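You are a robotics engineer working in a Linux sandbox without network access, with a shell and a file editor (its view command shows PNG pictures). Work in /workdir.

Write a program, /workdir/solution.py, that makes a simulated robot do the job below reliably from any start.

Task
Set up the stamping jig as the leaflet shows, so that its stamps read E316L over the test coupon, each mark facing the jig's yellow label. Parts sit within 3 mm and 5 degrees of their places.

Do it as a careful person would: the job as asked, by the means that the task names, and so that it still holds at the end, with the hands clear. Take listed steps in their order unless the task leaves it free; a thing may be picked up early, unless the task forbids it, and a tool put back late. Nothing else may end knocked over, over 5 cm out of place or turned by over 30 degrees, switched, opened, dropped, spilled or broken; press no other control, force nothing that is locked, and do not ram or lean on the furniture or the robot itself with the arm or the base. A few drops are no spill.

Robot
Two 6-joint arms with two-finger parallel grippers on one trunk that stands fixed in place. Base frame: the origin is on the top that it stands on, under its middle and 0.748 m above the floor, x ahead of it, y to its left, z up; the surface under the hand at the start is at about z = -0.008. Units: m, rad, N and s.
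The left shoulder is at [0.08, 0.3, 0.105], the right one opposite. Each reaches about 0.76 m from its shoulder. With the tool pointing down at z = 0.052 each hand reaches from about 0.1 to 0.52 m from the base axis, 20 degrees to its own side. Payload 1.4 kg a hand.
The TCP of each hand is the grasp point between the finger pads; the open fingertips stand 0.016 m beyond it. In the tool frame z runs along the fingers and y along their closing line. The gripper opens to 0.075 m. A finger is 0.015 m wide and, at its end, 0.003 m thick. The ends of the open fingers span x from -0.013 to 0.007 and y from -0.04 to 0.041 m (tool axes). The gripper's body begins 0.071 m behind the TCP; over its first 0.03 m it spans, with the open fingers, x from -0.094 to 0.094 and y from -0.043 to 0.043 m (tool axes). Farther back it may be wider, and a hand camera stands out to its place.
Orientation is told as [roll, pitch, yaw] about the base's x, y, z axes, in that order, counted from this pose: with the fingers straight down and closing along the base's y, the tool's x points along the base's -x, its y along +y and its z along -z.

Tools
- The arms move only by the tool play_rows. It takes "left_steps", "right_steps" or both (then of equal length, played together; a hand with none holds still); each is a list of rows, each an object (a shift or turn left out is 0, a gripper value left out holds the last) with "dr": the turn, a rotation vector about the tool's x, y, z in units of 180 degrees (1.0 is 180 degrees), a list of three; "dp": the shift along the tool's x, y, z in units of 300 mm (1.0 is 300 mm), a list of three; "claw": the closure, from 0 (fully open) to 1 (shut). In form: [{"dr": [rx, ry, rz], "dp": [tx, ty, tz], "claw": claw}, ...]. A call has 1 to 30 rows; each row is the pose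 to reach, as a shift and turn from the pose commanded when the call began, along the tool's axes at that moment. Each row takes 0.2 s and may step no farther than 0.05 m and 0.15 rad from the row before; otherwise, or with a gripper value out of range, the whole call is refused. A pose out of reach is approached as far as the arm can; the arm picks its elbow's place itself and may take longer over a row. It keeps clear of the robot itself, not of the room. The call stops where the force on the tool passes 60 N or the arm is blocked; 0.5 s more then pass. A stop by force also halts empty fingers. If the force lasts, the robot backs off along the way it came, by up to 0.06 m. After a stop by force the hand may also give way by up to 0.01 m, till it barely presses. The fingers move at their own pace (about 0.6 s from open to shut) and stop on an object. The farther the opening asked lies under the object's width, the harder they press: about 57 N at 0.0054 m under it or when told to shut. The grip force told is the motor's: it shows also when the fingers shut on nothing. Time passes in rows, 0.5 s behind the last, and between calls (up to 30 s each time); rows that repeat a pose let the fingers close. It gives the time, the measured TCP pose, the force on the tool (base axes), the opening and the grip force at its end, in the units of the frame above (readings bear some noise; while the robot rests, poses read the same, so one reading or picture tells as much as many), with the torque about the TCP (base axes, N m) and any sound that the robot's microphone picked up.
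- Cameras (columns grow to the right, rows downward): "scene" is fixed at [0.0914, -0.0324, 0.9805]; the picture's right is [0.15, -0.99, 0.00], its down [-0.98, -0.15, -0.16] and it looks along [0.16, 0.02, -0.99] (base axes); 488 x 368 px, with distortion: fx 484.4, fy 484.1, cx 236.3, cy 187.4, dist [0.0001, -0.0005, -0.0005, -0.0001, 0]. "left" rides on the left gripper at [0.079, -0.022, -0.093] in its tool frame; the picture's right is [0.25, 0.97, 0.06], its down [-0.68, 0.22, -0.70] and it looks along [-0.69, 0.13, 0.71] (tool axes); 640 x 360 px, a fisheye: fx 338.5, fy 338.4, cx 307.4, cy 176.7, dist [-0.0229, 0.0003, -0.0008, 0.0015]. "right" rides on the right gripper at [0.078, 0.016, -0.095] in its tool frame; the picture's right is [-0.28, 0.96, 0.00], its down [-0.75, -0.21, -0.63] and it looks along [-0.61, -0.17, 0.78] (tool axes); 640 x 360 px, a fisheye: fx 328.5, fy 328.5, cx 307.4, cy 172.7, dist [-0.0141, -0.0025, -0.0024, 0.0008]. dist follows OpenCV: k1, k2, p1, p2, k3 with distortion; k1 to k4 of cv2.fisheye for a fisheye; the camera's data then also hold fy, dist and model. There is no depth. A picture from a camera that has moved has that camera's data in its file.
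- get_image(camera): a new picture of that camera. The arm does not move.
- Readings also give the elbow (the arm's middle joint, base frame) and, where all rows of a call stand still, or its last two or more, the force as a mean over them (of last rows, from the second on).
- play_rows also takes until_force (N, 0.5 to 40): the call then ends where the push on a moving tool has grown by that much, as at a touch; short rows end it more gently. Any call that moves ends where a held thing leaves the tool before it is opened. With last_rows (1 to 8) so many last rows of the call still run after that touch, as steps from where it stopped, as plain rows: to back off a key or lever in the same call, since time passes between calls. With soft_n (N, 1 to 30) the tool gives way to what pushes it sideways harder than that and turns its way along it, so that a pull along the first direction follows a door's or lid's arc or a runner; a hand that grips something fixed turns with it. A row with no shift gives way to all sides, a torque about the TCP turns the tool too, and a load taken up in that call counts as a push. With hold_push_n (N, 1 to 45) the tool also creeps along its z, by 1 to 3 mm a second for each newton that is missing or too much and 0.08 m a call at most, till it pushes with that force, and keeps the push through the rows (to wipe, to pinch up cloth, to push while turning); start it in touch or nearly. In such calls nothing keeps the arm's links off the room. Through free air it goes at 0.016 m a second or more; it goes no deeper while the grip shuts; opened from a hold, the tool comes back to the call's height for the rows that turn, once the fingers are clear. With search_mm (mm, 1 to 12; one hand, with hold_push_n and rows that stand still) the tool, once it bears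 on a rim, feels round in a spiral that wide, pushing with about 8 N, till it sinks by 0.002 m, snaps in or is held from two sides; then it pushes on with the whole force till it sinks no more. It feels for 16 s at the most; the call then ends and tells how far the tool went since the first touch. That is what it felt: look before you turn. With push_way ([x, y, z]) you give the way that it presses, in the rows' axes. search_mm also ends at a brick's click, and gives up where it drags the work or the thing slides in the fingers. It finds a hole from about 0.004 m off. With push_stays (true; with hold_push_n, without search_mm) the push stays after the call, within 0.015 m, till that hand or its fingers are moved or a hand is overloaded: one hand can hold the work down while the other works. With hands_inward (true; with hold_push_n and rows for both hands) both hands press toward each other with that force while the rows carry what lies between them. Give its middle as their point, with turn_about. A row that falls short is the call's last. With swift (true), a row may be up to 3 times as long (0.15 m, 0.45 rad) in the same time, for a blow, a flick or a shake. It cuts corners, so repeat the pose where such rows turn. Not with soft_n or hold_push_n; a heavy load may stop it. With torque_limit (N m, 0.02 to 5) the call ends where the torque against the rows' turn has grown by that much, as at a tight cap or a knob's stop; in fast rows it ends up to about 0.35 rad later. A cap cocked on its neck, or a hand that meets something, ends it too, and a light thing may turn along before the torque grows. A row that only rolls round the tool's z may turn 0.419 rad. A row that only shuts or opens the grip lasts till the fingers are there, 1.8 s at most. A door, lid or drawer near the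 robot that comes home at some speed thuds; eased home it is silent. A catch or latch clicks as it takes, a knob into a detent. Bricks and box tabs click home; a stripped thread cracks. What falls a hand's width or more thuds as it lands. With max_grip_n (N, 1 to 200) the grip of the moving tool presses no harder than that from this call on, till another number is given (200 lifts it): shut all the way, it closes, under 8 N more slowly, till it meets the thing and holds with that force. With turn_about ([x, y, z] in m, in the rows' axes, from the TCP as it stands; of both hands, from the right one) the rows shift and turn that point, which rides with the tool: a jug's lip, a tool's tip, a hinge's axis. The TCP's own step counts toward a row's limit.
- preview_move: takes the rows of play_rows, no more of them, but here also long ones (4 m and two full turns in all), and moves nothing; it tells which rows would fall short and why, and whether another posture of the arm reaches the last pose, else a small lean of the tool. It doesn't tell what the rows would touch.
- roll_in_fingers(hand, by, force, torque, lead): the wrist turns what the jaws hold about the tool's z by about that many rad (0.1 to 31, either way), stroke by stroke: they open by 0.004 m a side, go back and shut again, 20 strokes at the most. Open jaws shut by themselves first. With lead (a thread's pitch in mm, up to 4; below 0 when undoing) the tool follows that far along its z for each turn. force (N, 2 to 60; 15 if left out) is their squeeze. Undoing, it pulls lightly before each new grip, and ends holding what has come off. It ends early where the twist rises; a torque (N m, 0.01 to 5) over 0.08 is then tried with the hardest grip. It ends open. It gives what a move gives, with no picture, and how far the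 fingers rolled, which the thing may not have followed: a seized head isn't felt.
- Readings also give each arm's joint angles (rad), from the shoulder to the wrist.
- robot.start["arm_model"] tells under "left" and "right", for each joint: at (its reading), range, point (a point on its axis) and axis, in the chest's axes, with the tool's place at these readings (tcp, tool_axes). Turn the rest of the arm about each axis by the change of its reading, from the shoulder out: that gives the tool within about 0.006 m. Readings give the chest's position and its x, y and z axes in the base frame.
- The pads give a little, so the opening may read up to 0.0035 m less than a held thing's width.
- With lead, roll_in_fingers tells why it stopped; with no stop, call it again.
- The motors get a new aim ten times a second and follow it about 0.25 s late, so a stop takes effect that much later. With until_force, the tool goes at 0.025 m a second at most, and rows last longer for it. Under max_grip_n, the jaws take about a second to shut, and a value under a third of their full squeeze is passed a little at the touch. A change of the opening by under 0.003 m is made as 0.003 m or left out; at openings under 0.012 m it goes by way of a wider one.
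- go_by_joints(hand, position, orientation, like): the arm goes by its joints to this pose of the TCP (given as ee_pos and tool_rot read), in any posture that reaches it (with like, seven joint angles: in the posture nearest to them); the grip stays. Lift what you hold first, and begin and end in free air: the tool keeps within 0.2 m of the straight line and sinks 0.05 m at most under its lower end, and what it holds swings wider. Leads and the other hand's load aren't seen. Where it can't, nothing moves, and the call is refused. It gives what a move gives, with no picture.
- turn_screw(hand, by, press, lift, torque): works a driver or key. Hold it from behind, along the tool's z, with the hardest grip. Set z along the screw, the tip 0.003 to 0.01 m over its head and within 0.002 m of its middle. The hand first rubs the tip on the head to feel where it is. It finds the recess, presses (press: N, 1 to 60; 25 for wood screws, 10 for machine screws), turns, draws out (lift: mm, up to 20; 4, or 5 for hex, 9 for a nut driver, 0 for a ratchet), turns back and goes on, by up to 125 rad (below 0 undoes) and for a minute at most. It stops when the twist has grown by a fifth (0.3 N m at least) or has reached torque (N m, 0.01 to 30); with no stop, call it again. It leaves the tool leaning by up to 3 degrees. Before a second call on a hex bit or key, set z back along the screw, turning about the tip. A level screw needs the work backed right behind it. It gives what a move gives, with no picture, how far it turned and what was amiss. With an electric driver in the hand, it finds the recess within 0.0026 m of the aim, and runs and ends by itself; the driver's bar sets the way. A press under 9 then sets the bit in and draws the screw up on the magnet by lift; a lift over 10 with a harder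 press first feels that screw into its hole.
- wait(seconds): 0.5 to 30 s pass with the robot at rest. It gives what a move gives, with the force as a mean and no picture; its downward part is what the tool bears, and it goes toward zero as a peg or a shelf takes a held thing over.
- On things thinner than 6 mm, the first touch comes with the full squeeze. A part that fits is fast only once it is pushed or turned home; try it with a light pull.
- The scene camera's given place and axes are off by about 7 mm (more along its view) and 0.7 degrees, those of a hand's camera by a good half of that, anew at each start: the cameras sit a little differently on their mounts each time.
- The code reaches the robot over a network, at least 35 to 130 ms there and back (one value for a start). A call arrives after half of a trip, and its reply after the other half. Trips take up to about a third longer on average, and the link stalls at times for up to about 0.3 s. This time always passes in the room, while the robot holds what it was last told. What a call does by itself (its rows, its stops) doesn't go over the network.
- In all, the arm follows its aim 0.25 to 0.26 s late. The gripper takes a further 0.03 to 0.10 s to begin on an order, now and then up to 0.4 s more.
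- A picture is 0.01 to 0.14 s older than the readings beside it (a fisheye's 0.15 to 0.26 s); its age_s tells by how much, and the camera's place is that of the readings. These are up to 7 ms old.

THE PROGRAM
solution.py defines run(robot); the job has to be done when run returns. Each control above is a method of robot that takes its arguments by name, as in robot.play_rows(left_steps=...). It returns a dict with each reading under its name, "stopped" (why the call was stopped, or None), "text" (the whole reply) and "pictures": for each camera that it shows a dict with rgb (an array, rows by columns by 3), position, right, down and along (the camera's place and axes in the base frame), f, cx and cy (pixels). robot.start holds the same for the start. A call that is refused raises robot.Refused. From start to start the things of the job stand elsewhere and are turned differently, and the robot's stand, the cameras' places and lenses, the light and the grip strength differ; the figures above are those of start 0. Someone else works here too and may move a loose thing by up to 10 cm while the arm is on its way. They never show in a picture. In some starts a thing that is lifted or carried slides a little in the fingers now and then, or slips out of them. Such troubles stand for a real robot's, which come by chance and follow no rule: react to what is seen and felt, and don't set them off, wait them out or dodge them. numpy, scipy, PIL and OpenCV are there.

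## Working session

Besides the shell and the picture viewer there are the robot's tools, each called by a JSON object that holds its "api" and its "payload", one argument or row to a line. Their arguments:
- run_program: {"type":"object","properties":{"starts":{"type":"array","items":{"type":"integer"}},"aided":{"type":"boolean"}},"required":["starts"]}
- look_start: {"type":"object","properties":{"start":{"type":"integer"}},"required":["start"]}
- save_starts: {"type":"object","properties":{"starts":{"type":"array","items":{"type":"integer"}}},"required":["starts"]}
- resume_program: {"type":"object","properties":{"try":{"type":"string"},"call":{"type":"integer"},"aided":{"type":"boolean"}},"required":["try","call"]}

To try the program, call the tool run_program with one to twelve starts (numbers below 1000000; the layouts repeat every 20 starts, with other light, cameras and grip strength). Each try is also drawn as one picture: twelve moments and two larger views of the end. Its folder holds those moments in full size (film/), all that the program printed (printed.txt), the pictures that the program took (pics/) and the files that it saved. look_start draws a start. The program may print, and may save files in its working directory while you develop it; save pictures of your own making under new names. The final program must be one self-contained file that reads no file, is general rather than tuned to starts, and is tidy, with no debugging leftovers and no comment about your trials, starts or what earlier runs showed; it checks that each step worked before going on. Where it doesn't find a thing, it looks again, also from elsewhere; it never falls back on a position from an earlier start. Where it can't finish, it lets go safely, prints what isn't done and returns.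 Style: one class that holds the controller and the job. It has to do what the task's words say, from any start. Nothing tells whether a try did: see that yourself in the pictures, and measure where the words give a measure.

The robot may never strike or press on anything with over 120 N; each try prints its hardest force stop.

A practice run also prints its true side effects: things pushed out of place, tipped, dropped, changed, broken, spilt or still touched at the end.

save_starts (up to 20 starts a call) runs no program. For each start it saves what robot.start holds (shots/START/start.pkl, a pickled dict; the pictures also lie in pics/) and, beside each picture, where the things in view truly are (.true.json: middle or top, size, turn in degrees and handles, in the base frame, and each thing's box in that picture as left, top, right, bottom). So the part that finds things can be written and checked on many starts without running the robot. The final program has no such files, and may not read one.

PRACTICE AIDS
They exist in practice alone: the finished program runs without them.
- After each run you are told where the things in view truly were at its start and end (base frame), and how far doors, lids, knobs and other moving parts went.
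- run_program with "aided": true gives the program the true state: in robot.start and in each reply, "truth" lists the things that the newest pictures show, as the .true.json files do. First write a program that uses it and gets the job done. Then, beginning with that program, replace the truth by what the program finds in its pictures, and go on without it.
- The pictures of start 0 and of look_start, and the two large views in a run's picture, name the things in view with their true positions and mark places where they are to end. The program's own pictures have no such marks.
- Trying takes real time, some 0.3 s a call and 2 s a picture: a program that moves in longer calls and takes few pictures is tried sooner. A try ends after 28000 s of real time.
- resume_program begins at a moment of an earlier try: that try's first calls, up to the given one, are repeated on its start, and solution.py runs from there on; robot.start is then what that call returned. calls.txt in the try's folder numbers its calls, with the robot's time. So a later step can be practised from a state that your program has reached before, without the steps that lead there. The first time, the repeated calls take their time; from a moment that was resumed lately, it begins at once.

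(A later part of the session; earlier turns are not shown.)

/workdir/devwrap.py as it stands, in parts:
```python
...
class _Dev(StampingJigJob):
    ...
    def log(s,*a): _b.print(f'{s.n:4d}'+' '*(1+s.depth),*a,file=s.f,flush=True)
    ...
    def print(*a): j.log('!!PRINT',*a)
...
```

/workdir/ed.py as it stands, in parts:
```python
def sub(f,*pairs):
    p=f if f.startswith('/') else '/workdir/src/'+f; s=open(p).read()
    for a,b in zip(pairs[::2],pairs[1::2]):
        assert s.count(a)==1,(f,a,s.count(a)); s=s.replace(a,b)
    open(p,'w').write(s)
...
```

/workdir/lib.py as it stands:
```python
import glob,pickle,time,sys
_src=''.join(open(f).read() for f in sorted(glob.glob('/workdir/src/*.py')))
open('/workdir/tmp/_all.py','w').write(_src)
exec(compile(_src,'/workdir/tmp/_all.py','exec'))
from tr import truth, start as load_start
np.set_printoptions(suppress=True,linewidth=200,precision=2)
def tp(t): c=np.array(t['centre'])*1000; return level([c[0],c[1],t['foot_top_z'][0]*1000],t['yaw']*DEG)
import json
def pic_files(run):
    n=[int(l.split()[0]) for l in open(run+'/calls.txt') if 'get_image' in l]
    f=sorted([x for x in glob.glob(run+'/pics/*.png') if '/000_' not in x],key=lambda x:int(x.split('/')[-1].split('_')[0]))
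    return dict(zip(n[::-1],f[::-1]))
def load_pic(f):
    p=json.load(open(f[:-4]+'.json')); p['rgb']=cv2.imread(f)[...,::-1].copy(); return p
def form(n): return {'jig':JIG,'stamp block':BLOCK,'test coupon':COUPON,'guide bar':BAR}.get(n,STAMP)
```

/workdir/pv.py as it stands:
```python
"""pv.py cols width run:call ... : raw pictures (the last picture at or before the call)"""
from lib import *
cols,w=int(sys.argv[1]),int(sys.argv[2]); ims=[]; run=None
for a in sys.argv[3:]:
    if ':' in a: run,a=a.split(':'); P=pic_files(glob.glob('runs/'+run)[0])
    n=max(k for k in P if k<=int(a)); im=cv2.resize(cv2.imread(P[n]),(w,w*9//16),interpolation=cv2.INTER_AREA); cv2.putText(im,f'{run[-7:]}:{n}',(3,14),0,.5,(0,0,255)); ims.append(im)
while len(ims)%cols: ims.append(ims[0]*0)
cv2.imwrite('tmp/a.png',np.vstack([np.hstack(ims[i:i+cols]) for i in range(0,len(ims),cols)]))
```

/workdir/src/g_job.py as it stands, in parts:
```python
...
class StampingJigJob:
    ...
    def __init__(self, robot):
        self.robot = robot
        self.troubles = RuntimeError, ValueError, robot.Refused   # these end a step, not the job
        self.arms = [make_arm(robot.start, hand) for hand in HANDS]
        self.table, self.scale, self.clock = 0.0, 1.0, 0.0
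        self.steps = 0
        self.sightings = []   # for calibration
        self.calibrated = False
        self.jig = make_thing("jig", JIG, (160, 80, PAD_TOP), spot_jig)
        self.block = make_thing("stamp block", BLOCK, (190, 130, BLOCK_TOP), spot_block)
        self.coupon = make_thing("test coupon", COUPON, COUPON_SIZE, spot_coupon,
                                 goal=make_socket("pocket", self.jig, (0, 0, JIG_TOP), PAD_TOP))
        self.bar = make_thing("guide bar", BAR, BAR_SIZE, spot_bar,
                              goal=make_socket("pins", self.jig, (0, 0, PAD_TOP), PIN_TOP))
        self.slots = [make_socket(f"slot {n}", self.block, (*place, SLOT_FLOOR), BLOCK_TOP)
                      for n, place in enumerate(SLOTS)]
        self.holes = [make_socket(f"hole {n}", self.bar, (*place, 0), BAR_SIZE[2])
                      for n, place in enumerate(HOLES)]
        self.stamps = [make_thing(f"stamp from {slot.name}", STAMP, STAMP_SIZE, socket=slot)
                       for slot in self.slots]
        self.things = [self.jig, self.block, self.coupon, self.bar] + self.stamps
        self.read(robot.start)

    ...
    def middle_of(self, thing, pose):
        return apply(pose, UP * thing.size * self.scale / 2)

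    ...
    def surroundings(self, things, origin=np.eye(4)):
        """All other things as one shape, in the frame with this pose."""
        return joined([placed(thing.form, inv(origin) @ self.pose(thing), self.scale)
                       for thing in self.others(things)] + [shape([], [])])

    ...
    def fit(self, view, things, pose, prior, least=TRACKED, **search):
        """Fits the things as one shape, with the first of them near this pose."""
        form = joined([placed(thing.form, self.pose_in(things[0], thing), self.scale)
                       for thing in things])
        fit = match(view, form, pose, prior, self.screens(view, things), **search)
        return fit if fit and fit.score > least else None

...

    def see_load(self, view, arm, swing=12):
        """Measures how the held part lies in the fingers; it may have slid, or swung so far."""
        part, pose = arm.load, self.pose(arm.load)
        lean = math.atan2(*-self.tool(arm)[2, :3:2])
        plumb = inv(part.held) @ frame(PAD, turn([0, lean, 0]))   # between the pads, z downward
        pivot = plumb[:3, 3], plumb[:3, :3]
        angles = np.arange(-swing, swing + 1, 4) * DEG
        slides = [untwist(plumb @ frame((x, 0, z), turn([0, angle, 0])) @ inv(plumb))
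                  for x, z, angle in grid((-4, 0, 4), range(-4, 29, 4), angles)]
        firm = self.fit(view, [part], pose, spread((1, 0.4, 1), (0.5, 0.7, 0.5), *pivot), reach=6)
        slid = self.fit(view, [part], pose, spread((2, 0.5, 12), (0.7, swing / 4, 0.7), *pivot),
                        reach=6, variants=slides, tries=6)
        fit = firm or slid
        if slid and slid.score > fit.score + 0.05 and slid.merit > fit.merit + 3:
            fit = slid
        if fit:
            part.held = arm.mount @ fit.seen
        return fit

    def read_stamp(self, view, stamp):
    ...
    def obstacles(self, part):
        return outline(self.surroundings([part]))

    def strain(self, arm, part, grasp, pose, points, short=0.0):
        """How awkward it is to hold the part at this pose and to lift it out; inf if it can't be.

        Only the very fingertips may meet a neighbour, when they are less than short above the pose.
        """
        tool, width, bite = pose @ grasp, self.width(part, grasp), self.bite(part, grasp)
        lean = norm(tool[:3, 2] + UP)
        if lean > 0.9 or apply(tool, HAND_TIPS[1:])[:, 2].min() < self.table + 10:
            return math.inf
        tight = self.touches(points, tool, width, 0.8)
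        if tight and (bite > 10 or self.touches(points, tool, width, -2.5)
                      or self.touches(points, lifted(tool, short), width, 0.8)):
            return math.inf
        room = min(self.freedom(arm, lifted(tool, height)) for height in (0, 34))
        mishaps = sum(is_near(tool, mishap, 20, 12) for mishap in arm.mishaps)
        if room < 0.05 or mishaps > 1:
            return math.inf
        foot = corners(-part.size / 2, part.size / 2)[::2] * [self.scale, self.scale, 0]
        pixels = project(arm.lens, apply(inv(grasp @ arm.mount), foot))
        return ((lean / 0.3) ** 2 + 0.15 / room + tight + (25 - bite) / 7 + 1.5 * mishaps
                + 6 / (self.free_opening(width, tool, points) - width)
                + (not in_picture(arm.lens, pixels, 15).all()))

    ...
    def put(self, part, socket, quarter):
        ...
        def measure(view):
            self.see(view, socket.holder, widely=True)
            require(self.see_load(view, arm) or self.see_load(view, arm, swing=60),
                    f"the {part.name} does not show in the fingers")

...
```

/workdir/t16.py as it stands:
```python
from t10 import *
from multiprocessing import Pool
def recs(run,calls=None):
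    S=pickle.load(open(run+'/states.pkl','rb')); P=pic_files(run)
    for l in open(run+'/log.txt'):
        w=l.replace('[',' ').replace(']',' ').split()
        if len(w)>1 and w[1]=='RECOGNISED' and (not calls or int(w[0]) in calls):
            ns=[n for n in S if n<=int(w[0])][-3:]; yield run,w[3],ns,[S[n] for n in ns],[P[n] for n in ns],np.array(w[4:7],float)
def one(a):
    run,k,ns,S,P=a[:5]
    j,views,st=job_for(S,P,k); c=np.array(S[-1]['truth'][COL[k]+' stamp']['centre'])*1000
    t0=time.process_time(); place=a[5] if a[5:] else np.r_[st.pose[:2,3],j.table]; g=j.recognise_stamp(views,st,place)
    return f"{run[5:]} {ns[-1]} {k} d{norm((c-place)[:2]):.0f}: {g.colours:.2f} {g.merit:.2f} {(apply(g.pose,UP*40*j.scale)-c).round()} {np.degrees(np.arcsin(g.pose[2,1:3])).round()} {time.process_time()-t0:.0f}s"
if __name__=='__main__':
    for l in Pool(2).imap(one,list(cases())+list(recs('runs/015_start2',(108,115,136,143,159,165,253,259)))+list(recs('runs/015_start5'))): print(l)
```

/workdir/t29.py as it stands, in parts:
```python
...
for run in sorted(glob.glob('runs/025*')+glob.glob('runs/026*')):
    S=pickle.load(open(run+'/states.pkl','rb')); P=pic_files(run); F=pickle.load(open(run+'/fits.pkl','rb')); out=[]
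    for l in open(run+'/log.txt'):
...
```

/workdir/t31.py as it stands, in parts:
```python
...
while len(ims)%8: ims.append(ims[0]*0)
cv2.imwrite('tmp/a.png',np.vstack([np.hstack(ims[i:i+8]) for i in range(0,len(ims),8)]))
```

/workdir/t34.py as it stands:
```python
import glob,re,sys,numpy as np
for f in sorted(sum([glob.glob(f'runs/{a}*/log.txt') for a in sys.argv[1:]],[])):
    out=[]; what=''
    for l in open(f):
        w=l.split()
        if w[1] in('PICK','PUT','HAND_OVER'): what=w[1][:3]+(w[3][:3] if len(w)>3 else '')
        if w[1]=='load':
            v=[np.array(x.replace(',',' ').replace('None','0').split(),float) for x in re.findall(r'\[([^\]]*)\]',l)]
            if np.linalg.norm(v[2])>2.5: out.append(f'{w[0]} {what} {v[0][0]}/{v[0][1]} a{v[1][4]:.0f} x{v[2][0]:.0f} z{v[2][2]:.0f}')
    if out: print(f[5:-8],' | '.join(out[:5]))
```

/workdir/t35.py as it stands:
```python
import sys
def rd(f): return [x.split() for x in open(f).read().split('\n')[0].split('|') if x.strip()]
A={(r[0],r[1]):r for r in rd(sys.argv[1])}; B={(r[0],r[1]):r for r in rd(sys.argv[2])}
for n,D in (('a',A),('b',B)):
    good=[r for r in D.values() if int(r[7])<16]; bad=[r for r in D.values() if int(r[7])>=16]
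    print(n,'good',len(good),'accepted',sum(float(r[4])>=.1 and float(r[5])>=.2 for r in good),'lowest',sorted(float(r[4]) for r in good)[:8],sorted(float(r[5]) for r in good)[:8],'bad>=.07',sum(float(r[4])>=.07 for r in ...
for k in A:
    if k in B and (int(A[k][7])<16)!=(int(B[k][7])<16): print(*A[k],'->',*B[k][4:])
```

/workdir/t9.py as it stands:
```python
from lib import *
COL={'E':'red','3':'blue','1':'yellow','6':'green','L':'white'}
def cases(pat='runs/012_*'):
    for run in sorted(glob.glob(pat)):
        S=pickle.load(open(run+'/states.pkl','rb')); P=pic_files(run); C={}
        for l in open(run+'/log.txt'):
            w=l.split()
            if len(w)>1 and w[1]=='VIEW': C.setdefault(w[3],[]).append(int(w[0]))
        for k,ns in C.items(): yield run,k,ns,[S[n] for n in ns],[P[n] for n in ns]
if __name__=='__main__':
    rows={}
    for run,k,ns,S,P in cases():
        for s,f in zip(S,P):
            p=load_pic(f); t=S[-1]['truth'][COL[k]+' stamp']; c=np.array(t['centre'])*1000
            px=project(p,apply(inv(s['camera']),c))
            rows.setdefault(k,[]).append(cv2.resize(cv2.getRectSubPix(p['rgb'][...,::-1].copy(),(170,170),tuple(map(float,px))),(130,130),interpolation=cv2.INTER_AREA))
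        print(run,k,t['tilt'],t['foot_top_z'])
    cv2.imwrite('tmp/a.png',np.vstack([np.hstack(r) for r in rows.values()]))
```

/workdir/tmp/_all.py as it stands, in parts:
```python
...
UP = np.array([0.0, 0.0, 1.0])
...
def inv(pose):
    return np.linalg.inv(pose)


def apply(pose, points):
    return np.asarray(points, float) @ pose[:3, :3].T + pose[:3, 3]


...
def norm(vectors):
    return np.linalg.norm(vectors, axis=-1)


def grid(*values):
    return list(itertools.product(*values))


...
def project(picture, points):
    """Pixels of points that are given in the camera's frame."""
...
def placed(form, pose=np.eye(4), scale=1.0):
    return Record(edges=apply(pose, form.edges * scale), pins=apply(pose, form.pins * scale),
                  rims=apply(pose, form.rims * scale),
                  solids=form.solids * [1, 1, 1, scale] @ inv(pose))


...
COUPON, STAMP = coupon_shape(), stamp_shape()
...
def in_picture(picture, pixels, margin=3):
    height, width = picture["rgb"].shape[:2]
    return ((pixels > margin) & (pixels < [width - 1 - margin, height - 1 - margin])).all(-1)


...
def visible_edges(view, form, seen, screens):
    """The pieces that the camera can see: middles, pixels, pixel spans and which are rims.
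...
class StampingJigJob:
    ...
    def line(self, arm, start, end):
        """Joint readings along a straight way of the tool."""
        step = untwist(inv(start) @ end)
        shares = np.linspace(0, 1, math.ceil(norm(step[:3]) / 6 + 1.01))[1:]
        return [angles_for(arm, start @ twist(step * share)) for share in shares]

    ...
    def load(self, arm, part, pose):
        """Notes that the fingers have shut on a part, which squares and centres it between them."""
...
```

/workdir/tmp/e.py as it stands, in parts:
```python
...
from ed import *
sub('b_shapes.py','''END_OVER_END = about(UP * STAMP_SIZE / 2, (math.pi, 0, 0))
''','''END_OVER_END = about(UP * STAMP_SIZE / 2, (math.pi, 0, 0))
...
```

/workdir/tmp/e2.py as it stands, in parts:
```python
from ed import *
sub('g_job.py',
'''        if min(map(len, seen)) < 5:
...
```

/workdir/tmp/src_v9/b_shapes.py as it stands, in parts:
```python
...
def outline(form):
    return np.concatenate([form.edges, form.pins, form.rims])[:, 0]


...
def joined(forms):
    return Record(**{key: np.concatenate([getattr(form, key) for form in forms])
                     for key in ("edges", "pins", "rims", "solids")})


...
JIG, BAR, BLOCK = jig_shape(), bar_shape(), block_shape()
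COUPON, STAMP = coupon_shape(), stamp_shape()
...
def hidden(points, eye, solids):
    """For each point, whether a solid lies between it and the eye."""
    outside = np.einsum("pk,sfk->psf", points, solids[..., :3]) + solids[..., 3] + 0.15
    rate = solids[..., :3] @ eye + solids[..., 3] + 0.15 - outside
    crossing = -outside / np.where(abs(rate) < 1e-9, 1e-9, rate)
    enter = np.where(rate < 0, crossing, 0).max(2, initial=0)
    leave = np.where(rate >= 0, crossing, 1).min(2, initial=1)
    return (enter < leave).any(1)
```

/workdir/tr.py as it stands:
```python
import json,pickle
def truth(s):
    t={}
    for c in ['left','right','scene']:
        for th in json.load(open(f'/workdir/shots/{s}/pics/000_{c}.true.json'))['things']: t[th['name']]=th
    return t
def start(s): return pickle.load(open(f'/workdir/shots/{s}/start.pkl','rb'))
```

```bash
cd /workdir && cat t10.py | head -40; python3 t34.py 025 026 027 028 029; cat > t38.py <<'E'
"""t38.py run call ... : firm and slid fits of the held part"""
from lib import *
import json
run=glob.glob('runs/'+sys.argv[1])[0]; F=pickle.load(open(run+'/fits.pkl','rb')); ims=[]; zoom=2.2
for i in sys.argv[2:]:
    f=pic_files(run)[int(i)]; pic=json.load(open(f[:-4]+'.json')); pic['rgb']=np.zeros((360,640)); v=Record(picture=pic)
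    for e in [e for e in F if int(e[0].split('_')[0])==int(i)][-2:]:
        im=cv2.resize(cv2.imread(f),None,fx=zoom,fy=zoom,interpolation=cv2.INTER_CUBIC)
        m,px,sp=visible_edges(v,placed(STAMP,np.eye(4),e[3]),e[4],e[7])[:3]
        for p,s in zip(px,sp): cv2.line(im,*[tuple(int(x) for x in ((p+k*s+.5)*zoom-.5)*16) for k in(-.25,.25)],(255,255,0),1,cv2.LINE_AA,4)
        im=im[0:560,520:780].copy(); cv2.putText(im,f'{i} {e[5]:.2f} n{len(px)}',(3,14),0,.5,(0,0,255)); ims.append(im)
cv2.imwrite('tmp/a.png',np.hstack(ims))
E
python3 t38.py 029_start75 550 947 1046
```

```text
from t9 import *
def job_for(S,P,k):
    class R: start=load_start(0); Refused=Exception
    j=StampingJigJob(R); s=S[-1]; j.table,j.scale=s['table'],s['scale']
    socks={x.name:x for x in j.slots+j.holes+[j.coupon.goal,j.bar.goal]}
    for t,(n,f,p,so,seat,mark) in zip(j.things,s['things']):
        t.name,t.found,t.pose,t.socket,t.seat,t.mark=n,f,p,socks.get(so),seat,mark
    views=[]
    for s,f in zip(S,P): v=make_view(load_pic(f),s['camera']); v.hand,v.screens=s['hand'],s['screens']; views.append(v)
    return j,views,next(t for t in j.stamps if t.name=='stamp '+k)
if __name__=='__main__':
  for run,k,ns,S,P in cases():
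    j,views,st=job_for(S,P,k); t=S[-1]['truth'][COL[k]+' stamp']; c=np.array(t['centre'])*1000
    t0=time.process_time(); place=np.r_[st.pose[:2,3],j.table]; sc=[j.screens(v,[st]) for v in views]
    G=spot_stamp(views,sc,MARKS[k][0],place,j.scale)
    neg=[(o.name[-1],round(float(spot_stamp(views,sc,MARKS[o.name[-1]][0],place,j.scale)[0].score),2)) for o in j.stamps if o.socket and o.name[-1] in TEXT]
    print(run[-7:],k,int(norm((c-place)[:2])),' | '.join(f"{g.score:.2f} {(apply(g.pose,UP*40*j.scale)-c).round()} {math.acos(g.pose[2,2])/DEG:.0f}" for g in G[:2]),neg,round((time.process_time()-t0)/(1+len(neg)),1))
025_start41 177 PUT6 0.33/0.4 a1 x2 z-3 | 202 PICL 0.33/0.45 a-2 x1 z-4 | 249 PIC1 0.35/0.44 a-1 x2 z-3
025_start42 317 PIC3 0.32/0.41 a2 x9 z11
025_start44 202 PICL 0.2/0.28 a-2 x-1 z-2 | 325 PUTE 0.29/0.35 a-0 x-1 z2
025_start45 137 PUTbar 0.41/0.51 a-1 x-0 z4
025_start46 117 PICbar 0.1/0.44 a-0 x1 z14 | 254 PICL 0.34/0.41 a-1 x1 z-2 | 301 PUT1 0.22/0.32 a2 x7 z4 | 338 PUT3 0.23/0.32 a-1 x2 z4
025_start47 248 PUT1 0.33/0.39 a-1 x1 z-2 | 277 PIC3 0.28/0.41 a-0 x2 z-3 | 311 PICE 0.31/0.43 a-1 x2 z-3
025_start49 350 PUT3 0.34/0.41 a5 x4 z-2 | 360 PUT3 0.26/0.39 a2 x3 z1
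026_start50 330 PICL 0.28/0.39 a-1 x-0 z-3
026_start52 190 PICL 0.27/0.37 a-1 x1 z-2 | 236 PUTE 0.26/0.32 a5 x4 z-1 | 383 PUT6 0.2/0.29 a3 x4 z-2
026_start53 187 PICL 0.27/0.34 a-2 x-3 z-2 | 383 PUTE 0.26/0.43 a-1 x1 z17
026_start55 265 PUT3 0.2/0.31 a-4 x4 z16 | 275 PUT3 0.17/0.28 a-1 x-6 z-12 | 278 PUT3 0.25/0.34 a5 x2 z-4 | 282 PUT3 0.26/0.32 a7 x5 z1 | 313 PICE 0.32/0.41 a-1 x1 z-2
026_start56 100 PUTcou 0.46/0.52 a-2 x4 z-1 | 271 PUT1 0.39/0.47 a2 x5 z-2 | 278 PUT1 0.26/0.35 a-1 x-3 z2 | 315 PUTL 0.3/0.41 a-1 x2 z-4
026_start57 183 PICL 0.26/0.34 a-2 x-0 z-3 | 188 PUTL 0.21/0.29 a-1 x-1 z5
026_start58 125 PUTbar 0.33/0.45 a-1 x0 z3 | 195 PICL 0.23/0.4 a-0 x3 z-4 | 279 PIC1 0.23/0.34 a-1 x1 z-5 | 314 PIC1 0.27/0.4 a-2 x2 z10
026_start59 275 PIC1 0.24/0.35 a-1 x2 z-3 | 311 PIC3 0.26/0.39 a-1 x2 z-3 | 328 PUT3 0.3/0.37 a-0 x4 z4
027_start48 134 PUTbar 0.39/0.45 a-2 x-0 z3
027_start54 272 PUT6 0.28/0.38 a-1 x4 z6
027_start61 237 PIC1 0.28/0.4 a-1 x1 z-2 | 309 PICE 0.29/0.36 a-0 x2 z-3
027_start62 208 PUTL 0.27/0.33 a7 x6 z-1 | 217 PUTL 0.27/0.36 a-7 x-6 z1
027_start63 154 PUTbar 0.15/0.45 a-3 x-0 z9 | 293 PICE 0.31/0.45 a-0 x3 z-4 | 558 PUT1 0.28/0.35 a6 x5 z-3 | 568 PUT1 0.29/0.39 a-6 x-5 z3 | 576 PUT1 0.3/0.37 a3 x3 z-3
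027_start74 343 PUT3 0.28/0.4 a2 x5 z7
028_start67 279 PIC3 0.15/0.47 a-0 x-4 z8
028_start71 156 PUTbar 0.34/0.41 a1 x3 z0
028_start72 207 PICL 0.37/0.45 a-1 x1 z-2 | 339 PUT6 0.51/0.59 a-0 x2 z4
029_start75 255 PUT3 0.3/0.38 a2 x2 z4 | 425 PIC1 0.2/0.35 a6 x-2 z7 | 445 HAN 0.27/0.35 a-4 x-4 z6 | 462 HAN 0.23/0.32 a1 x-3 z-1 | 545 PUTL 0.22/0.28 a-0 x-0 z3
029_start76 434 PUT6 0.39/0.47 a-2 x-3 z-0 | 475 PUTL 0.33/0.43 a2 x2 z-2
029_start77 131 PUTcou 0.21/0.49 a4 x1 z3 | 308 PUT6 0.53/0.59 a-2 x-0 z4 | 360 PUT1 0.46/0.54 a-1 x-1 z3 | 473 PUT3 0.27/0.45 a-3 x-4 z1
029_start78 354 PICL 0.27/0.44 a-0 x-2 z6 | 480 PUT1 0.23/0.33 a-0 x11 z31 | 493 PUT1 0.18/0.24 a1 x2 z-3
```

View /workdir/tmp/a.png

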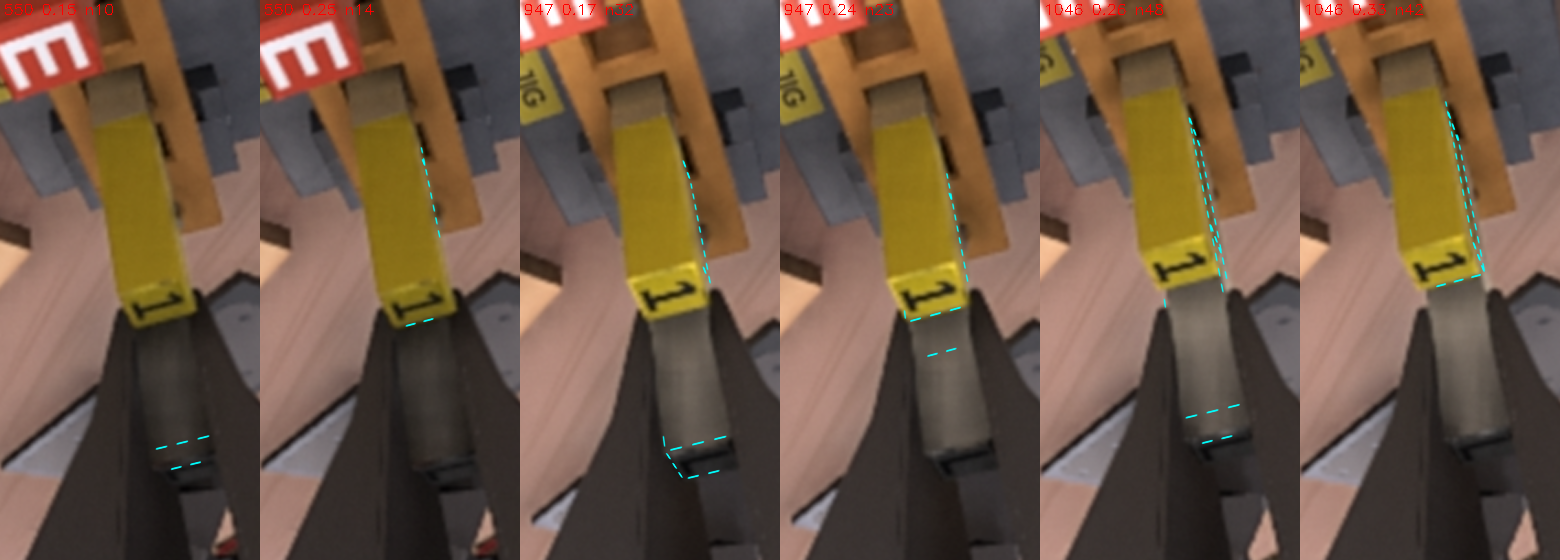

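```bash
cd /workdir && PYTHONPATH=. python3 - <<'E'
from ed import *
sub('g_job.py', '''    def see_load(self, view, arm, swing=12):
        """Measures how the held part lies in the fingers; it may have slid, or swung so far."""
        part, pose = arm.load, self.pose(arm.load)
''', '''    def see_load(self, view, arm, swing=12, back=4):
        """Measures how the held part lies in the fingers; it may have swung or slid back so far.

        Behind a stamp, whose edges would be taken for its own, it counts as unchanged.
        """
        part, pose = arm.load, self.pose(arm.load)
        if is_blocked(view.camera[:3, 3], self.middle_of(part, pose), self.obstacles(part)):
            return True
''',
'''grid((-4, 0, 4), range(-4, 29, 4), angles)]''', '''grid((-4, 0, 4), range(-back, 29, 4), angles)]''',
'''            part.held = arm.mount @ fit.seen
        return fit
''', '''            part.held = arm.mount @ fit.seen
        return bool(fit)
''',
'''self.see_load(view, arm, swing=60),''', '''self.see_load(view, arm, swing=60, back=32),''',
'''        pixels = project(arm.lens, apply(inv(grasp @ arm.mount), foot))
''', '''        pixels = project(arm.lens, apply(inv(grasp @ arm.mount), foot))
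        sight = np.array([(tool @ arm.mount)[:3, 3], self.middle_of(part, pose)]) + 23 * UP
''',
'''                + (not in_picture(arm.lens, pixels, 15).all()))''',
'''                + (not in_picture(arm.lens, pixels, 15).all()) + 3 * is_blocked(*sight, points))''')
sub('b_shapes.py', '''    return (enter < leave).any(1)
''', '''    return (enter < leave).any(1)


def is_blocked(eye, target, points):
    """Whether the line of sight grazes one of the points, well before it gets to the target."""
    way = (eye - target) / norm(eye - target)
    along = (points - target) @ way
    return ((along > 20) & (norm(points - target) ** 2 - along ** 2 < 5 ** 2)).any()
''')
E
./build.sh; cat lib.py | head -30; cat t9.py | head -20
cat > t39.py <<'E'
"""nearest obstacle point to the line of sight on the held part, against what the load fit did"""
from lib import *
from multiprocessing import Pool
FORM=lambda n:{'jig':JIG,'stamp block':BLOCK,'test coupon':COUPON,'guide bar':BAR}.get(n,STAMP)
SIZE=lambda n:{'test coupon':10,'guide bar':20}.get(n,80)
def one(run):
    S=pickle.load(open(run+'/states.pkl','rb')); out=[]; name=None; prev=''
    for l in open(run+'/log.txt'):
        w=l.split()
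        if w[1] in('PICK','PUT'): name=' '.join(w[2:4]); what=w[1]+(w[4] if len(w)>4 else '')
        if w[1] in('load','?load') and int(w[0]) in S:
            s=S[int(w[0])]; v=[np.array(x.replace(',',' ').replace('None','0').split(),float) for x in re.findall(r'\[([^\]]*)\]',l)]
            pose=next(t[2] for t in s['things'] if t[0]==name)
            sh=joined([placed(FORM(t[0]),t[2],s['scale']) for t in s['things'] if t[1] and t[0]!=name]); pts=outline(sh)
            t=apply(pose,UP*SIZE(name)*s['scale']/2); eye=s['camera'][:3,3]; way=(eye-t)/norm(eye-t); a=(pts-t)@way
            d=np.sqrt(np.maximum(0,norm(pts-t)**2-a**2))[a>20].min(initial=99)
            hid=[int(hidden(t[None],eye,sh.solids-[0,0,0,m])[0]) for m in (0,3)]
            out.append((run[5:],int(w[0]),name,what,prev=='LOWER',round(d,1),hid,v[0],v[2]))
        if w[1]!='other': prev=w[1]
    return out
import re
R=sum(Pool(2).map(one,sorted(sum([glob.glob(f'runs/{a}*') for a in sys.argv[1:]],[]))),[])
pickle.dump(R,open('tmp/loads.pkl','wb'))
for kind in ('test','guide','stamp'):
  for down in (False,True):
    A=[r for r in R if r[2].startswith(kind) and r[4]==down]
    for lab,sel in (('hid0',lambda r:r[6][0]),('hid3',lambda r:r[6][1] and not r[6][0]),('d<5',lambda r:r[5]<5 and not r[6][1]),('d<9',lambda r:5<=r[5]<9 and not r[6][1]),('free',lambda r:r[5]>=9 and not r[6][1])):
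        B=[r for r in A if sel(r)]
        if B: print(kind,down,lab,len(B),'d',np.percentile([r[5] for r in B],(50,100)),'score',np.round(np.percentile([r[7][0] for r in B],(5,50)),2)*100,'moved>2.5:',sum(norm(r[8])>2.5 for r in B),'>1.2',sum(norm(r[8])>1.2 for r in B))
E
python3 t39.py 025 026 027 028 029
```

```text
import glob,pickle,time,sys
_src=''.join(open(f).read() for f in sorted(glob.glob('/workdir/src/*.py')))
open('/workdir/tmp/_all.py','w').write(_src)
exec(compile(_src,'/workdir/tmp/_all.py','exec'))
from tr import truth, start as load_start
np.set_printoptions(suppress=True,linewidth=200,precision=2)
def tp(t): c=np.array(t['centre'])*1000; return level([c[0],c[1],t['foot_top_z'][0]*1000],t['yaw']*DEG)
import json
def pic_files(run):
    n=[int(l.split()[0]) for l in open(run+'/calls.txt') if 'get_image' in l]
    f=sorted([x for x in glob.glob(run+'/pics/*.png') if '/000_' not in x],key=lambda x:int(x.split('/')[-1].split('_')[0]))
    return dict(zip(n[::-1],f[::-1]))
def load_pic(f):
    p=json.load(open(f[:-4]+'.json')); p['rgb']=cv2.imread(f)[...,::-1].copy(); return p
def form(n): return {'jig':JIG,'stamp block':BLOCK,'test coupon':COUPON,'guide bar':BAR}.get(n,STAMP)
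from lib import *
COL={'E':'red','3':'blue','1':'yellow','6':'green','L':'white'}
def cases(pat='runs/012_*'):
    for run in sorted(glob.glob(pat)):
        S=pickle.load(open(run+'/states.pkl','rb')); P=pic_files(run); C={}
        for l in open(run+'/log.txt'):
            w=l.split()
            if len(w)>1 and w[1]=='VIEW': C.setdefault(w[3],[]).append(int(w[0]))
        for k,ns in C.items(): yield run,k,ns,[S[n] for n in ns],[P[n] for n in ns]
if __name__=='__main__':
    rows={}
    for run,k,ns,S,P in cases():
        for s,f in zip(S,P):
            p=load_pic(f); t=S[-1]['truth'][COL[k]+' stamp']; c=np.array(t['centre'])*1000
            px=project(p,apply(inv(s['camera']),c))
            rows.setdefault(k,[]).append(cv2.resize(cv2.getRectSubPix(p['rgb'][...,::-1].copy(),(170,170),tuple(map(float,px))),(130,130),interpolation=cv2.INTER_AREA))
        print(run,k,t['tilt'],t['foot_top_z'])
    cv2.imwrite('tmp/a.png',np.vstack([np.hstack(r) for r in rows.values()]))
test False free 284 d [39.6 99. ] score [38. 48.] moved>2.5: 1 >1.2 24
test True free 44 d [27.4 38.1] score [42. 55.] moved>2.5: 1 >1.2 1
guide False free 245 d [64. 99.] score [35. 45.] moved>2.5: 6 >1.2 10
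guide True free 44 d [41.5 48.7] score [37. 46.] moved>2.5: 0 >1.2 1
stamp False hid0 58 d [2.15 4.7 ] score [20. 33.] moved>2.5: 10 >1.2 13
stamp False hid3 46 d [2.9 7.4] score [27. 38.] moved>2.5: 0 >1.2 1
stamp False d<5 12 d [4.5 4.9] score [30. 35.] moved>2.5: 0 >1.2 0
stamp False d<9 22 d [7.5 8.8] score [24. 40.] moved>2.5: 2 >1.2 3
stamp False free 1106 d [99. 99.] score [26. 36.] moved>2.5: 51 >1.2 116
stamp True hid0 60 d [1.45 5.8 ] score [22. 34.] moved>2.5: 10 >1.2 13
stamp True hid3 6 d [0.9 1.8] score [35. 44.] moved>2.5: 0 >1.2 0
stamp True d<5 1 d [4.9 4.9] score [40. 40.] moved>2.5: 0 >1.2 0
stamp True d<9 5 d [8.2 8.3] score [27. 34.] moved>2.5: 0 >1.2 0
stamp True free 166 d [37.3 99. ] score [28. 36.] moved>2.5: 1 >1.2 5
```

```bash
cd /workdir && python3 - <<'E'
from lib import *
R=pickle.load(open('tmp/loads.pkl','rb'))
for r in R:
    if r[6][0] and norm(r[8])>1.2: print(*r)
E
python3 t38.py 025_start49 350 360 ; cp tmp/a.png tmp/b1.png; python3 t38.py 026_start55 265 275 ; cp tmp/a.png tmp/b2.png;  python3 t38.py 027_start62 208 217; cp tmp/a.png tmp/b3.png; python3 -c "
import cv2,numpy as np
a=np.hstack([cv2.imread(f'tmp/b{i}.png') for i in (1,2,3)]); cv2.imwrite('tmp/a.png',np.vstack([a[:,:1560],a[:,1560:]]))"
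```

```text
025_start42 292 stamp 1 PUThole False 1.0 [1, 1] [0.28 0.34] [ 0.2 -0.2  1.8]
025_start46 301 stamp 1 PUThole True 0.4 [1, 1] [0.22 0.32] [6.7 0.5 3.6]
025_start46 338 stamp 3 PUThole True 1.0 [1, 1] [0.23 0.32] [2.3 0.7 4.2]
025_start49 360 stamp 3 PUThole True 0.5 [1, 1] [0.26 0.39] [ 2.7 -0.2  1.4]
026_start52 375 stamp 6 PUThole False 2.3 [1, 1] [0.31 0.35] [ 0.7 -1.1  0. ]
026_start52 383 stamp 6 PUThole False 2.6 [1, 1] [0.2  0.29] [ 4.5 -0.2 -2.1]
026_start53 383 stamp E PUThole True 0.6 [1, 1] [0.26 0.43] [ 1.3 -0.8 17.1]
026_start55 265 stamp 3 PUThole False 0.8 [1, 1] [0.2  0.31] [ 4.4  0.2 15.9]
026_start55 282 stamp 3 PUThole False 0.7 [1, 1] [0.26 0.32] [ 5.3 -0.5  1. ]
026_start55 293 stamp 3 PUThole True 3.2 [1, 1] [0.21 0.28] [ 1.1  0.3 -0.6]
026_start55 415 stamp L PUThole True 0.7 [1, 1] [0.27 0.38] [-1.  -0.2  3. ]
026_start56 278 stamp 1 PUThole False 1.1 [1, 1] [0.26 0.35] [-3.   1.   1.9]
026_start59 291 stamp 1 PUThole True 2.1 [1, 1] [0.34 0.41] [ 2.4 -0.3  0.1]
026_start59 328 stamp 3 PUThole True 2.2 [1, 1] [0.3  0.37] [ 4.2 -0.6  4.5]
027_start54 272 stamp 6 PUThole True 1.3 [1, 1] [0.28 0.38] [ 4.1 -0.8  5.8]
027_start62 208 stamp L PUThole False 2.6 [1, 1] [0.27 0.33] [ 6.3 -0.2 -1. ]
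027_start62 302 stamp 1 PUThole False 1.8 [1, 1] [0.24 0.31] [-1.6 -0.2  1.7]
027_start74 343 stamp 3 PUThole True 2.4 [1, 1] [0.28 0.4 ] [4.7 0.2 7.4]
027_start94 297 stamp L PUThole True 1.2 [1, 1] [0.3  0.39] [1.6 0.2 0.5]
028_start72 339 stamp 6 PUThole True 4.3 [1, 1] [0.51 0.59] [1.5 0.8 4.1]
029_start75 550 stamp L PUThole False 0.5 [1, 1] [0.15 0.25] [10.5  0.4 28.8]
029_start75 559 stamp L PUThole False 2.7 [1, 1] [0.14 0.26] [14.  -1.4 32.8]
029_start75 947 stamp L PUThole False 3.2 [1, 1] [0.17 0.24] [ 5.9 -0.6 24.7]
029_start75 1046 stamp L PUThole False 3.1 [1, 1] [0.26 0.33] [10.8 -0.1 33.4]
029_start77 473 stamp 3 PUThole True 4.5 [1, 1] [0.27 0.45] [-3.9  0.4  0.6]
029_start78 480 stamp 1 PUThole False 2.4 [1, 1] [0.23 0.33] [11.1  0.2 31.2]
```

View /workdir/tmp/a.png

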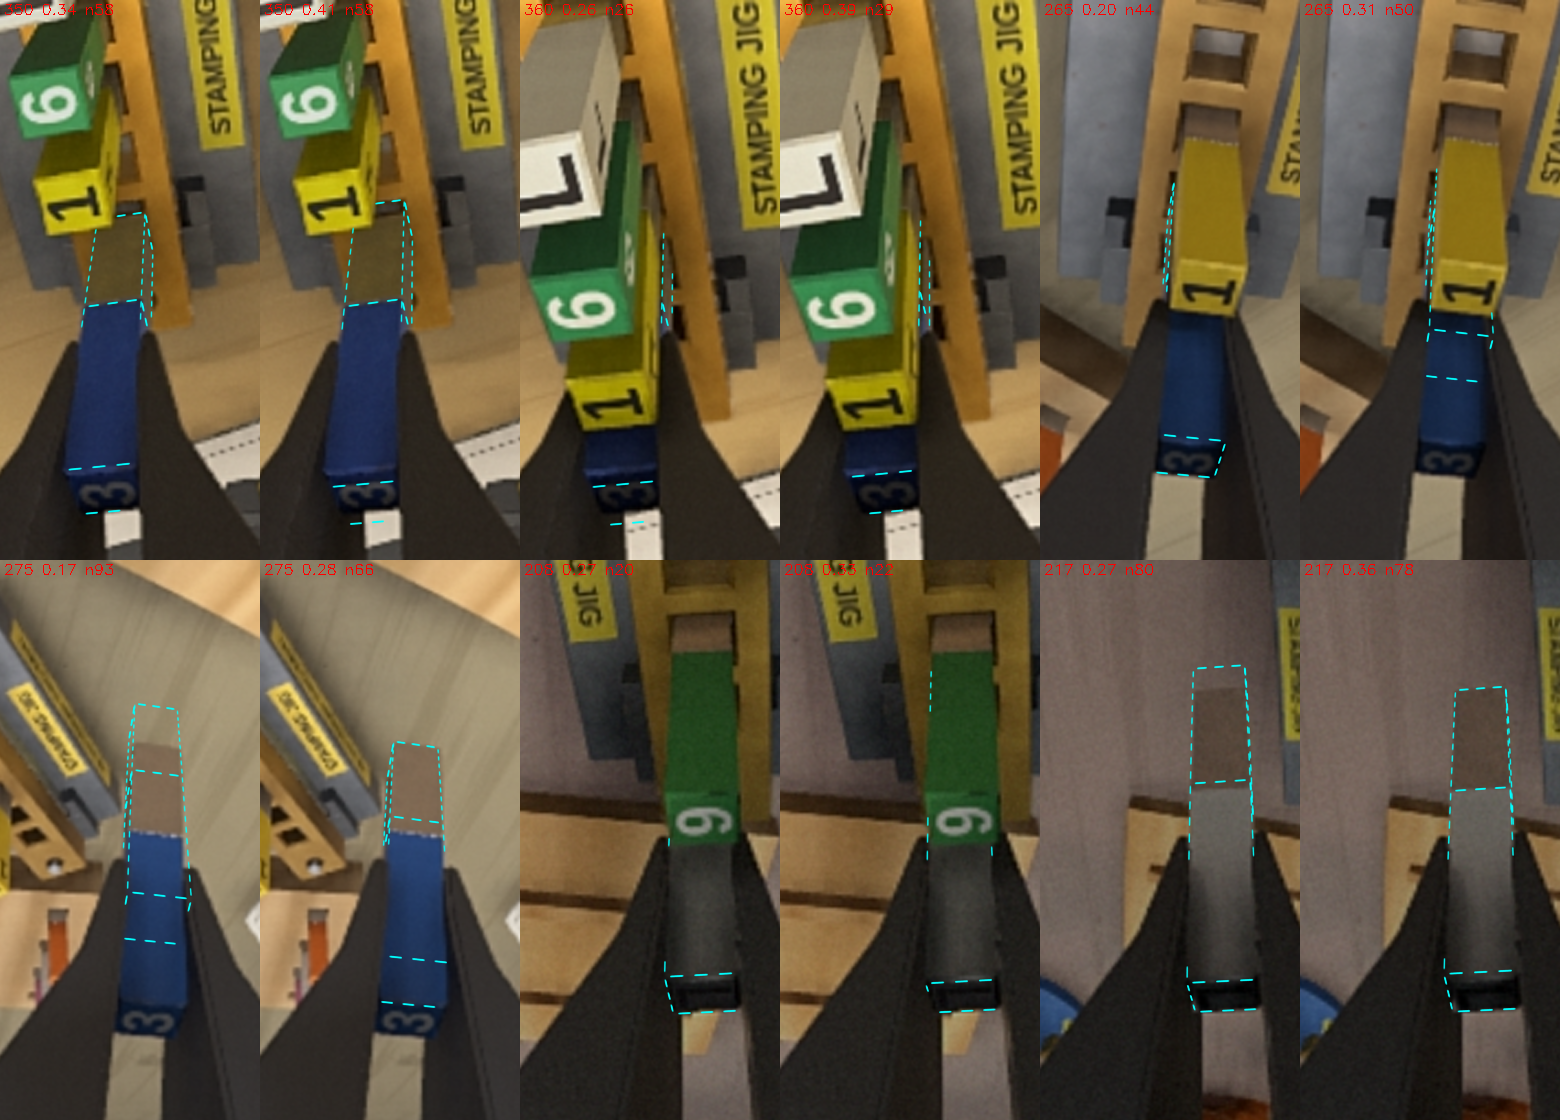

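```bash
cd /workdir && cp tmp/src_v9/b_shapes.py src/ && PYTHONPATH=. python3 - <<'E'
from ed import *
sub('g_job.py', '''        if is_blocked(view.camera[:3, 3], self.middle_of(part, pose), self.obstacles(part)):
            return True
''', '''        middle = self.middle_of(part, pose)
        if hidden([middle], view.camera[:3, 3], self.surroundings([part]).solids).any():
            return True
''',
'''        sight = np.array([(tool @ arm.mount)[:3, 3], self.middle_of(part, pose)]) + 23 * UP
''', '',
''' + 3 * is_blocked(*sight, points))''', ''')''')
E
./build.sh; diff -r tmp/src_v9 src; cat t26.py; cat t33.py; ls tmp | head -50
```

```text
diff -r tmp/src_v9/g_job.py src/g_job.py
505,506c505,509
<     def see_load(self, view, arm, swing=12):
<         """Measures how the held part lies in the fingers; it may have slid, or swung so far."""
---
>     def see_load(self, view, arm, swing=12, back=4):
>         """Measures how the held part lies in the fingers; it may have swung or slid back so far.
> 
>         Behind a stamp, whose edges would be taken for its own, it counts as unchanged.
>         """
507a511,513
>         middle = self.middle_of(part, pose)
>         if hidden([middle], view.camera[:3, 3], self.surroundings([part]).solids).any():
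>             return True
513c519
<                   for x, z, angle in grid((-4, 0, 4), range(-4, 29, 4), angles)]
---
>                   for x, z, angle in grid((-4, 0, 4), range(-back, 29, 4), angles)]
522c528
<         return fit
---
>         return bool(fit)
1080c1086
<             require(self.see_load(view, arm) or self.see_load(view, arm, swing=60),
---
>             require(self.see_load(view, arm) or self.see_load(view, arm, swing=60, back=32),
1167,1168c1173,1174
<         for stamp in stamps:
<             if stamp.name not in read:
---
>         for stamp in [stamp for stamp in stamps if stamp.name not in read]:
>             if len(stamps) == 1:
1169a1176
>             self.inspect([stamp])
import glob,re,sys,numpy as np
np.set_printoptions(suppress=True,precision=1,linewidth=200)
for f in sorted(sum([glob.glob(f'runs/{a}*/log.txt') for a in sys.argv[2:]],[])):
    on=False; d=[]; blk=0; arm=''; seat=''
    for l in open(f):
        if 'plan' in l and sys.argv[1] in l and not d: arm=re.sub(r"[',()]|np.float64|tilt|pins|pocket",'',l[l.find('('):].strip())
        if 'PUT' in l: on=sys.argv[1] in l and not d
        if 'CHECK_SEAT' in l: on=False
        if 'CHECK' in l and 'seat' in l and sys.argv[1] in l: seat=re.sub(' +',' ',l[l.find(sys.argv[1])+len(sys.argv[1]):-6])
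        if on and 'see jig' in l: d.append(np.array(l[l.find('[')+1:l.find(']')].split(),float))
        if on and 'BLOCKED' in l: blk+=1
    if d: d=np.array(d); print(f[5:-8],arm,'blk',blk,'dx',d[1:6,0],'dy',d[1,1],'dz',d[1,2],seat)
import pickle,numpy as np,sys
for v in sys.argv[1:]:
    R=pickle.load(open(f'tmp/held_{v}.pkl','rb')); print(v,len(R),'slid wrong',(R[:,:,1,0]>1.5).sum(0),'firm wrong',(R[:,:,0,0]>1.5).sum(0))
    for ds,dm in ((.06,-99),(.03,-99),(.03,2),(.03,3),(.03,4),(.04,3),(.06,3),(0,3),(0,5)):
        use=(R[:,:,1,2]>R[:,:,0,2]+ds)&(R[:,:,1,3]>R[:,:,0,3]+dm); E=np.where(use[...,None],R[:,:,1],R[:,:,0])
        print('  ',ds,dm,'xy>1.5',(E[...,0]>1.5).sum(0),'xy>3',(E[...,0]>3).sum(0),'z>3',(E[...,1]>3).sum(0))
_all.py
a.png
b.png
b1.png
b2.png
b3.png
blocks.pkl
c.png
cands.pkl
e.py
e1.py
e2.py
fits.pkl
held.pkl
held_1_0.pkl
held_1_1.pkl
held_2_1.pkl
held_3_1.pkl
held_r.pkl
loads.pkl
m0.png
m1.png
meantops.npy
mounts.pkl
p1.txt
p2.txt
q.py
s0.png
src_v1
src_v2
src_v3
src_v4
src_v5
src_v6
src_v7
src_v8
src_v9
t20_a.txt
t20_b.txt
t32.out
tops.pkl
```

```bash
cd /workdir && cat t20.py; head -c 900 tmp/t20_b.txt; echo; python3 t35.py tmp/t20_a.txt tmp/t20_b.txt | head -4; grep -n get_image runs/029_start75/calls.txt | awk -F'[: ]+' '$2>1064 && $2<1090{print $2}' | tr '\n' ' '; python3 pv.py 3 520 029_start75:1071 1074 1077
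```

```text
from t16 import *
def one(a):
    run,k,ns,S,P=a[:5]
    j,views,st=job_for(S,P,k); c=np.array(S[-1]['truth'][COL[k]+' stamp']['centre'])*1000
    if 'start1' in run[-6:] and k=='1': c=np.array([52,-160,9.])
    place=a[5] if a[5:] else np.r_[st.pose[:2,3],j.table]; g=j.recognise_stamp(views,st,place); m=j.middle_of(st,g.pose)
    return run[5:8]+run[14:],ns[-1],k,int(norm((c-place)[:2])),round(g.colours*g.merit,2),round(g.merit,2),'err',int(norm(m-c)),'off',int(norm((m-place)[:2]))
if __name__=='__main__':
    A=list(cases())+list(recs('runs/015_start2',(108,115,122,136,143,159,397)))+list(recs('runs/015_start5'))+list(recs('runs/016_start18',(256,393,509,528,542,558,565)))+[r for r in recs('runs/019_start1') if r[2][-1]<920]+list(recs('runs/019_start7',(230,402,411,421)))+list(recs('runs/021_start5',(301,312,322,341,363,735,794,804,814,824,834)))+[r for n,a in((8,356),(27,405),(32,385),(25,340)) for r in recs(f'runs/022_start{n}') if a<r[2][-1]<a+100]
    for r in Pool(2).map(one,A):
        if r[3]<120 or r[4]>.06: print(*r,end=' | ')
0120 82 3 60 0.27 0.38 err 7 off 54 | 0120 104 E 45 0.11 0.27 err 9 off 41 | 0120 126 L 94 0.2 0.42 err 8 off 94 | 0120 149 6 88 0.22 0.36 err 6 off 87 | 0120 172 1 39 0.18 0.32 err 8 off 34 | 01212 82 6 72 0.26 0.34 err 5 off 69 | 01212 105 1 42 0.17 0.33 err 4 off 39 | 01212 126 E 72 0.16 0.37 err 5 off 69 | 01212 148 L 97 0.08 0.33 err 8 off 91 | 01212 171 3 102 0.08 0.43 err 4 off 101 | 0122 80 3 61 0.19 0.48 err 3 off 58 | 0122 103 6 48 0.18 0.4 err 5 off 47 | 0122 126 E 68 0.16 0.39 err 4 off 66 | 0122 171 L 95 0.05 0.22 err 121 off 20 | 0125 81 L 91 0.23 0.36 err 8 off 88 | 0125 104 3 140 0.21 0.43 err 7 off 138 | 0125 127 E 116 0.12 0.38 err 9 off 109 | 0125 149 1 109 0.13 0.35 err 9 off 113 | 0125 170 6 111 0.24 0.37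 err 9 off 108 | 0152 108 1 9 0.32 0.44 err 5 off 8 | 0152 115 1 63 0.32 0.46 err 4 off 62 | 0152 122 1 82 0.23 0.39 err 2 off 85 | 0152 159 1 411 0.1 0.23 err 428 o
a good 59 accepted 57 lowest [0.08, 0.09, 0.11, 0.12, 0.12, 0.12, 0.13, 0.14] [0.27, 0.28, 0.29, 0.3, 0.31, 0.31, 0.32, 0.33] bad>=.07 14 bad>=.1 [(0.1, 0.22), (0.12, 0.27), (0.12, 0.27), (0.17, 0.3)]
b good 58 accepted 56 lowest [0.08, 0.08, 0.11, 0.12, 0.13, 0.13, 0.13, 0.14] [0.27, 0.3, 0.31, 0.32, 0.32, 0.32, 0.33, 0.33] bad>=.07 17 bad>=.1 [(0.1, 0.23), (0.1, 0.25), (0.11, 0.24), (0.12, 0.28), (0.15, 0.28)]
0215 322 6 128 0.12 0.31 err 11 off 117 -> 0.07 0.2 err 17 off 113
1071 1074 1077 1081 1084 1088 
```

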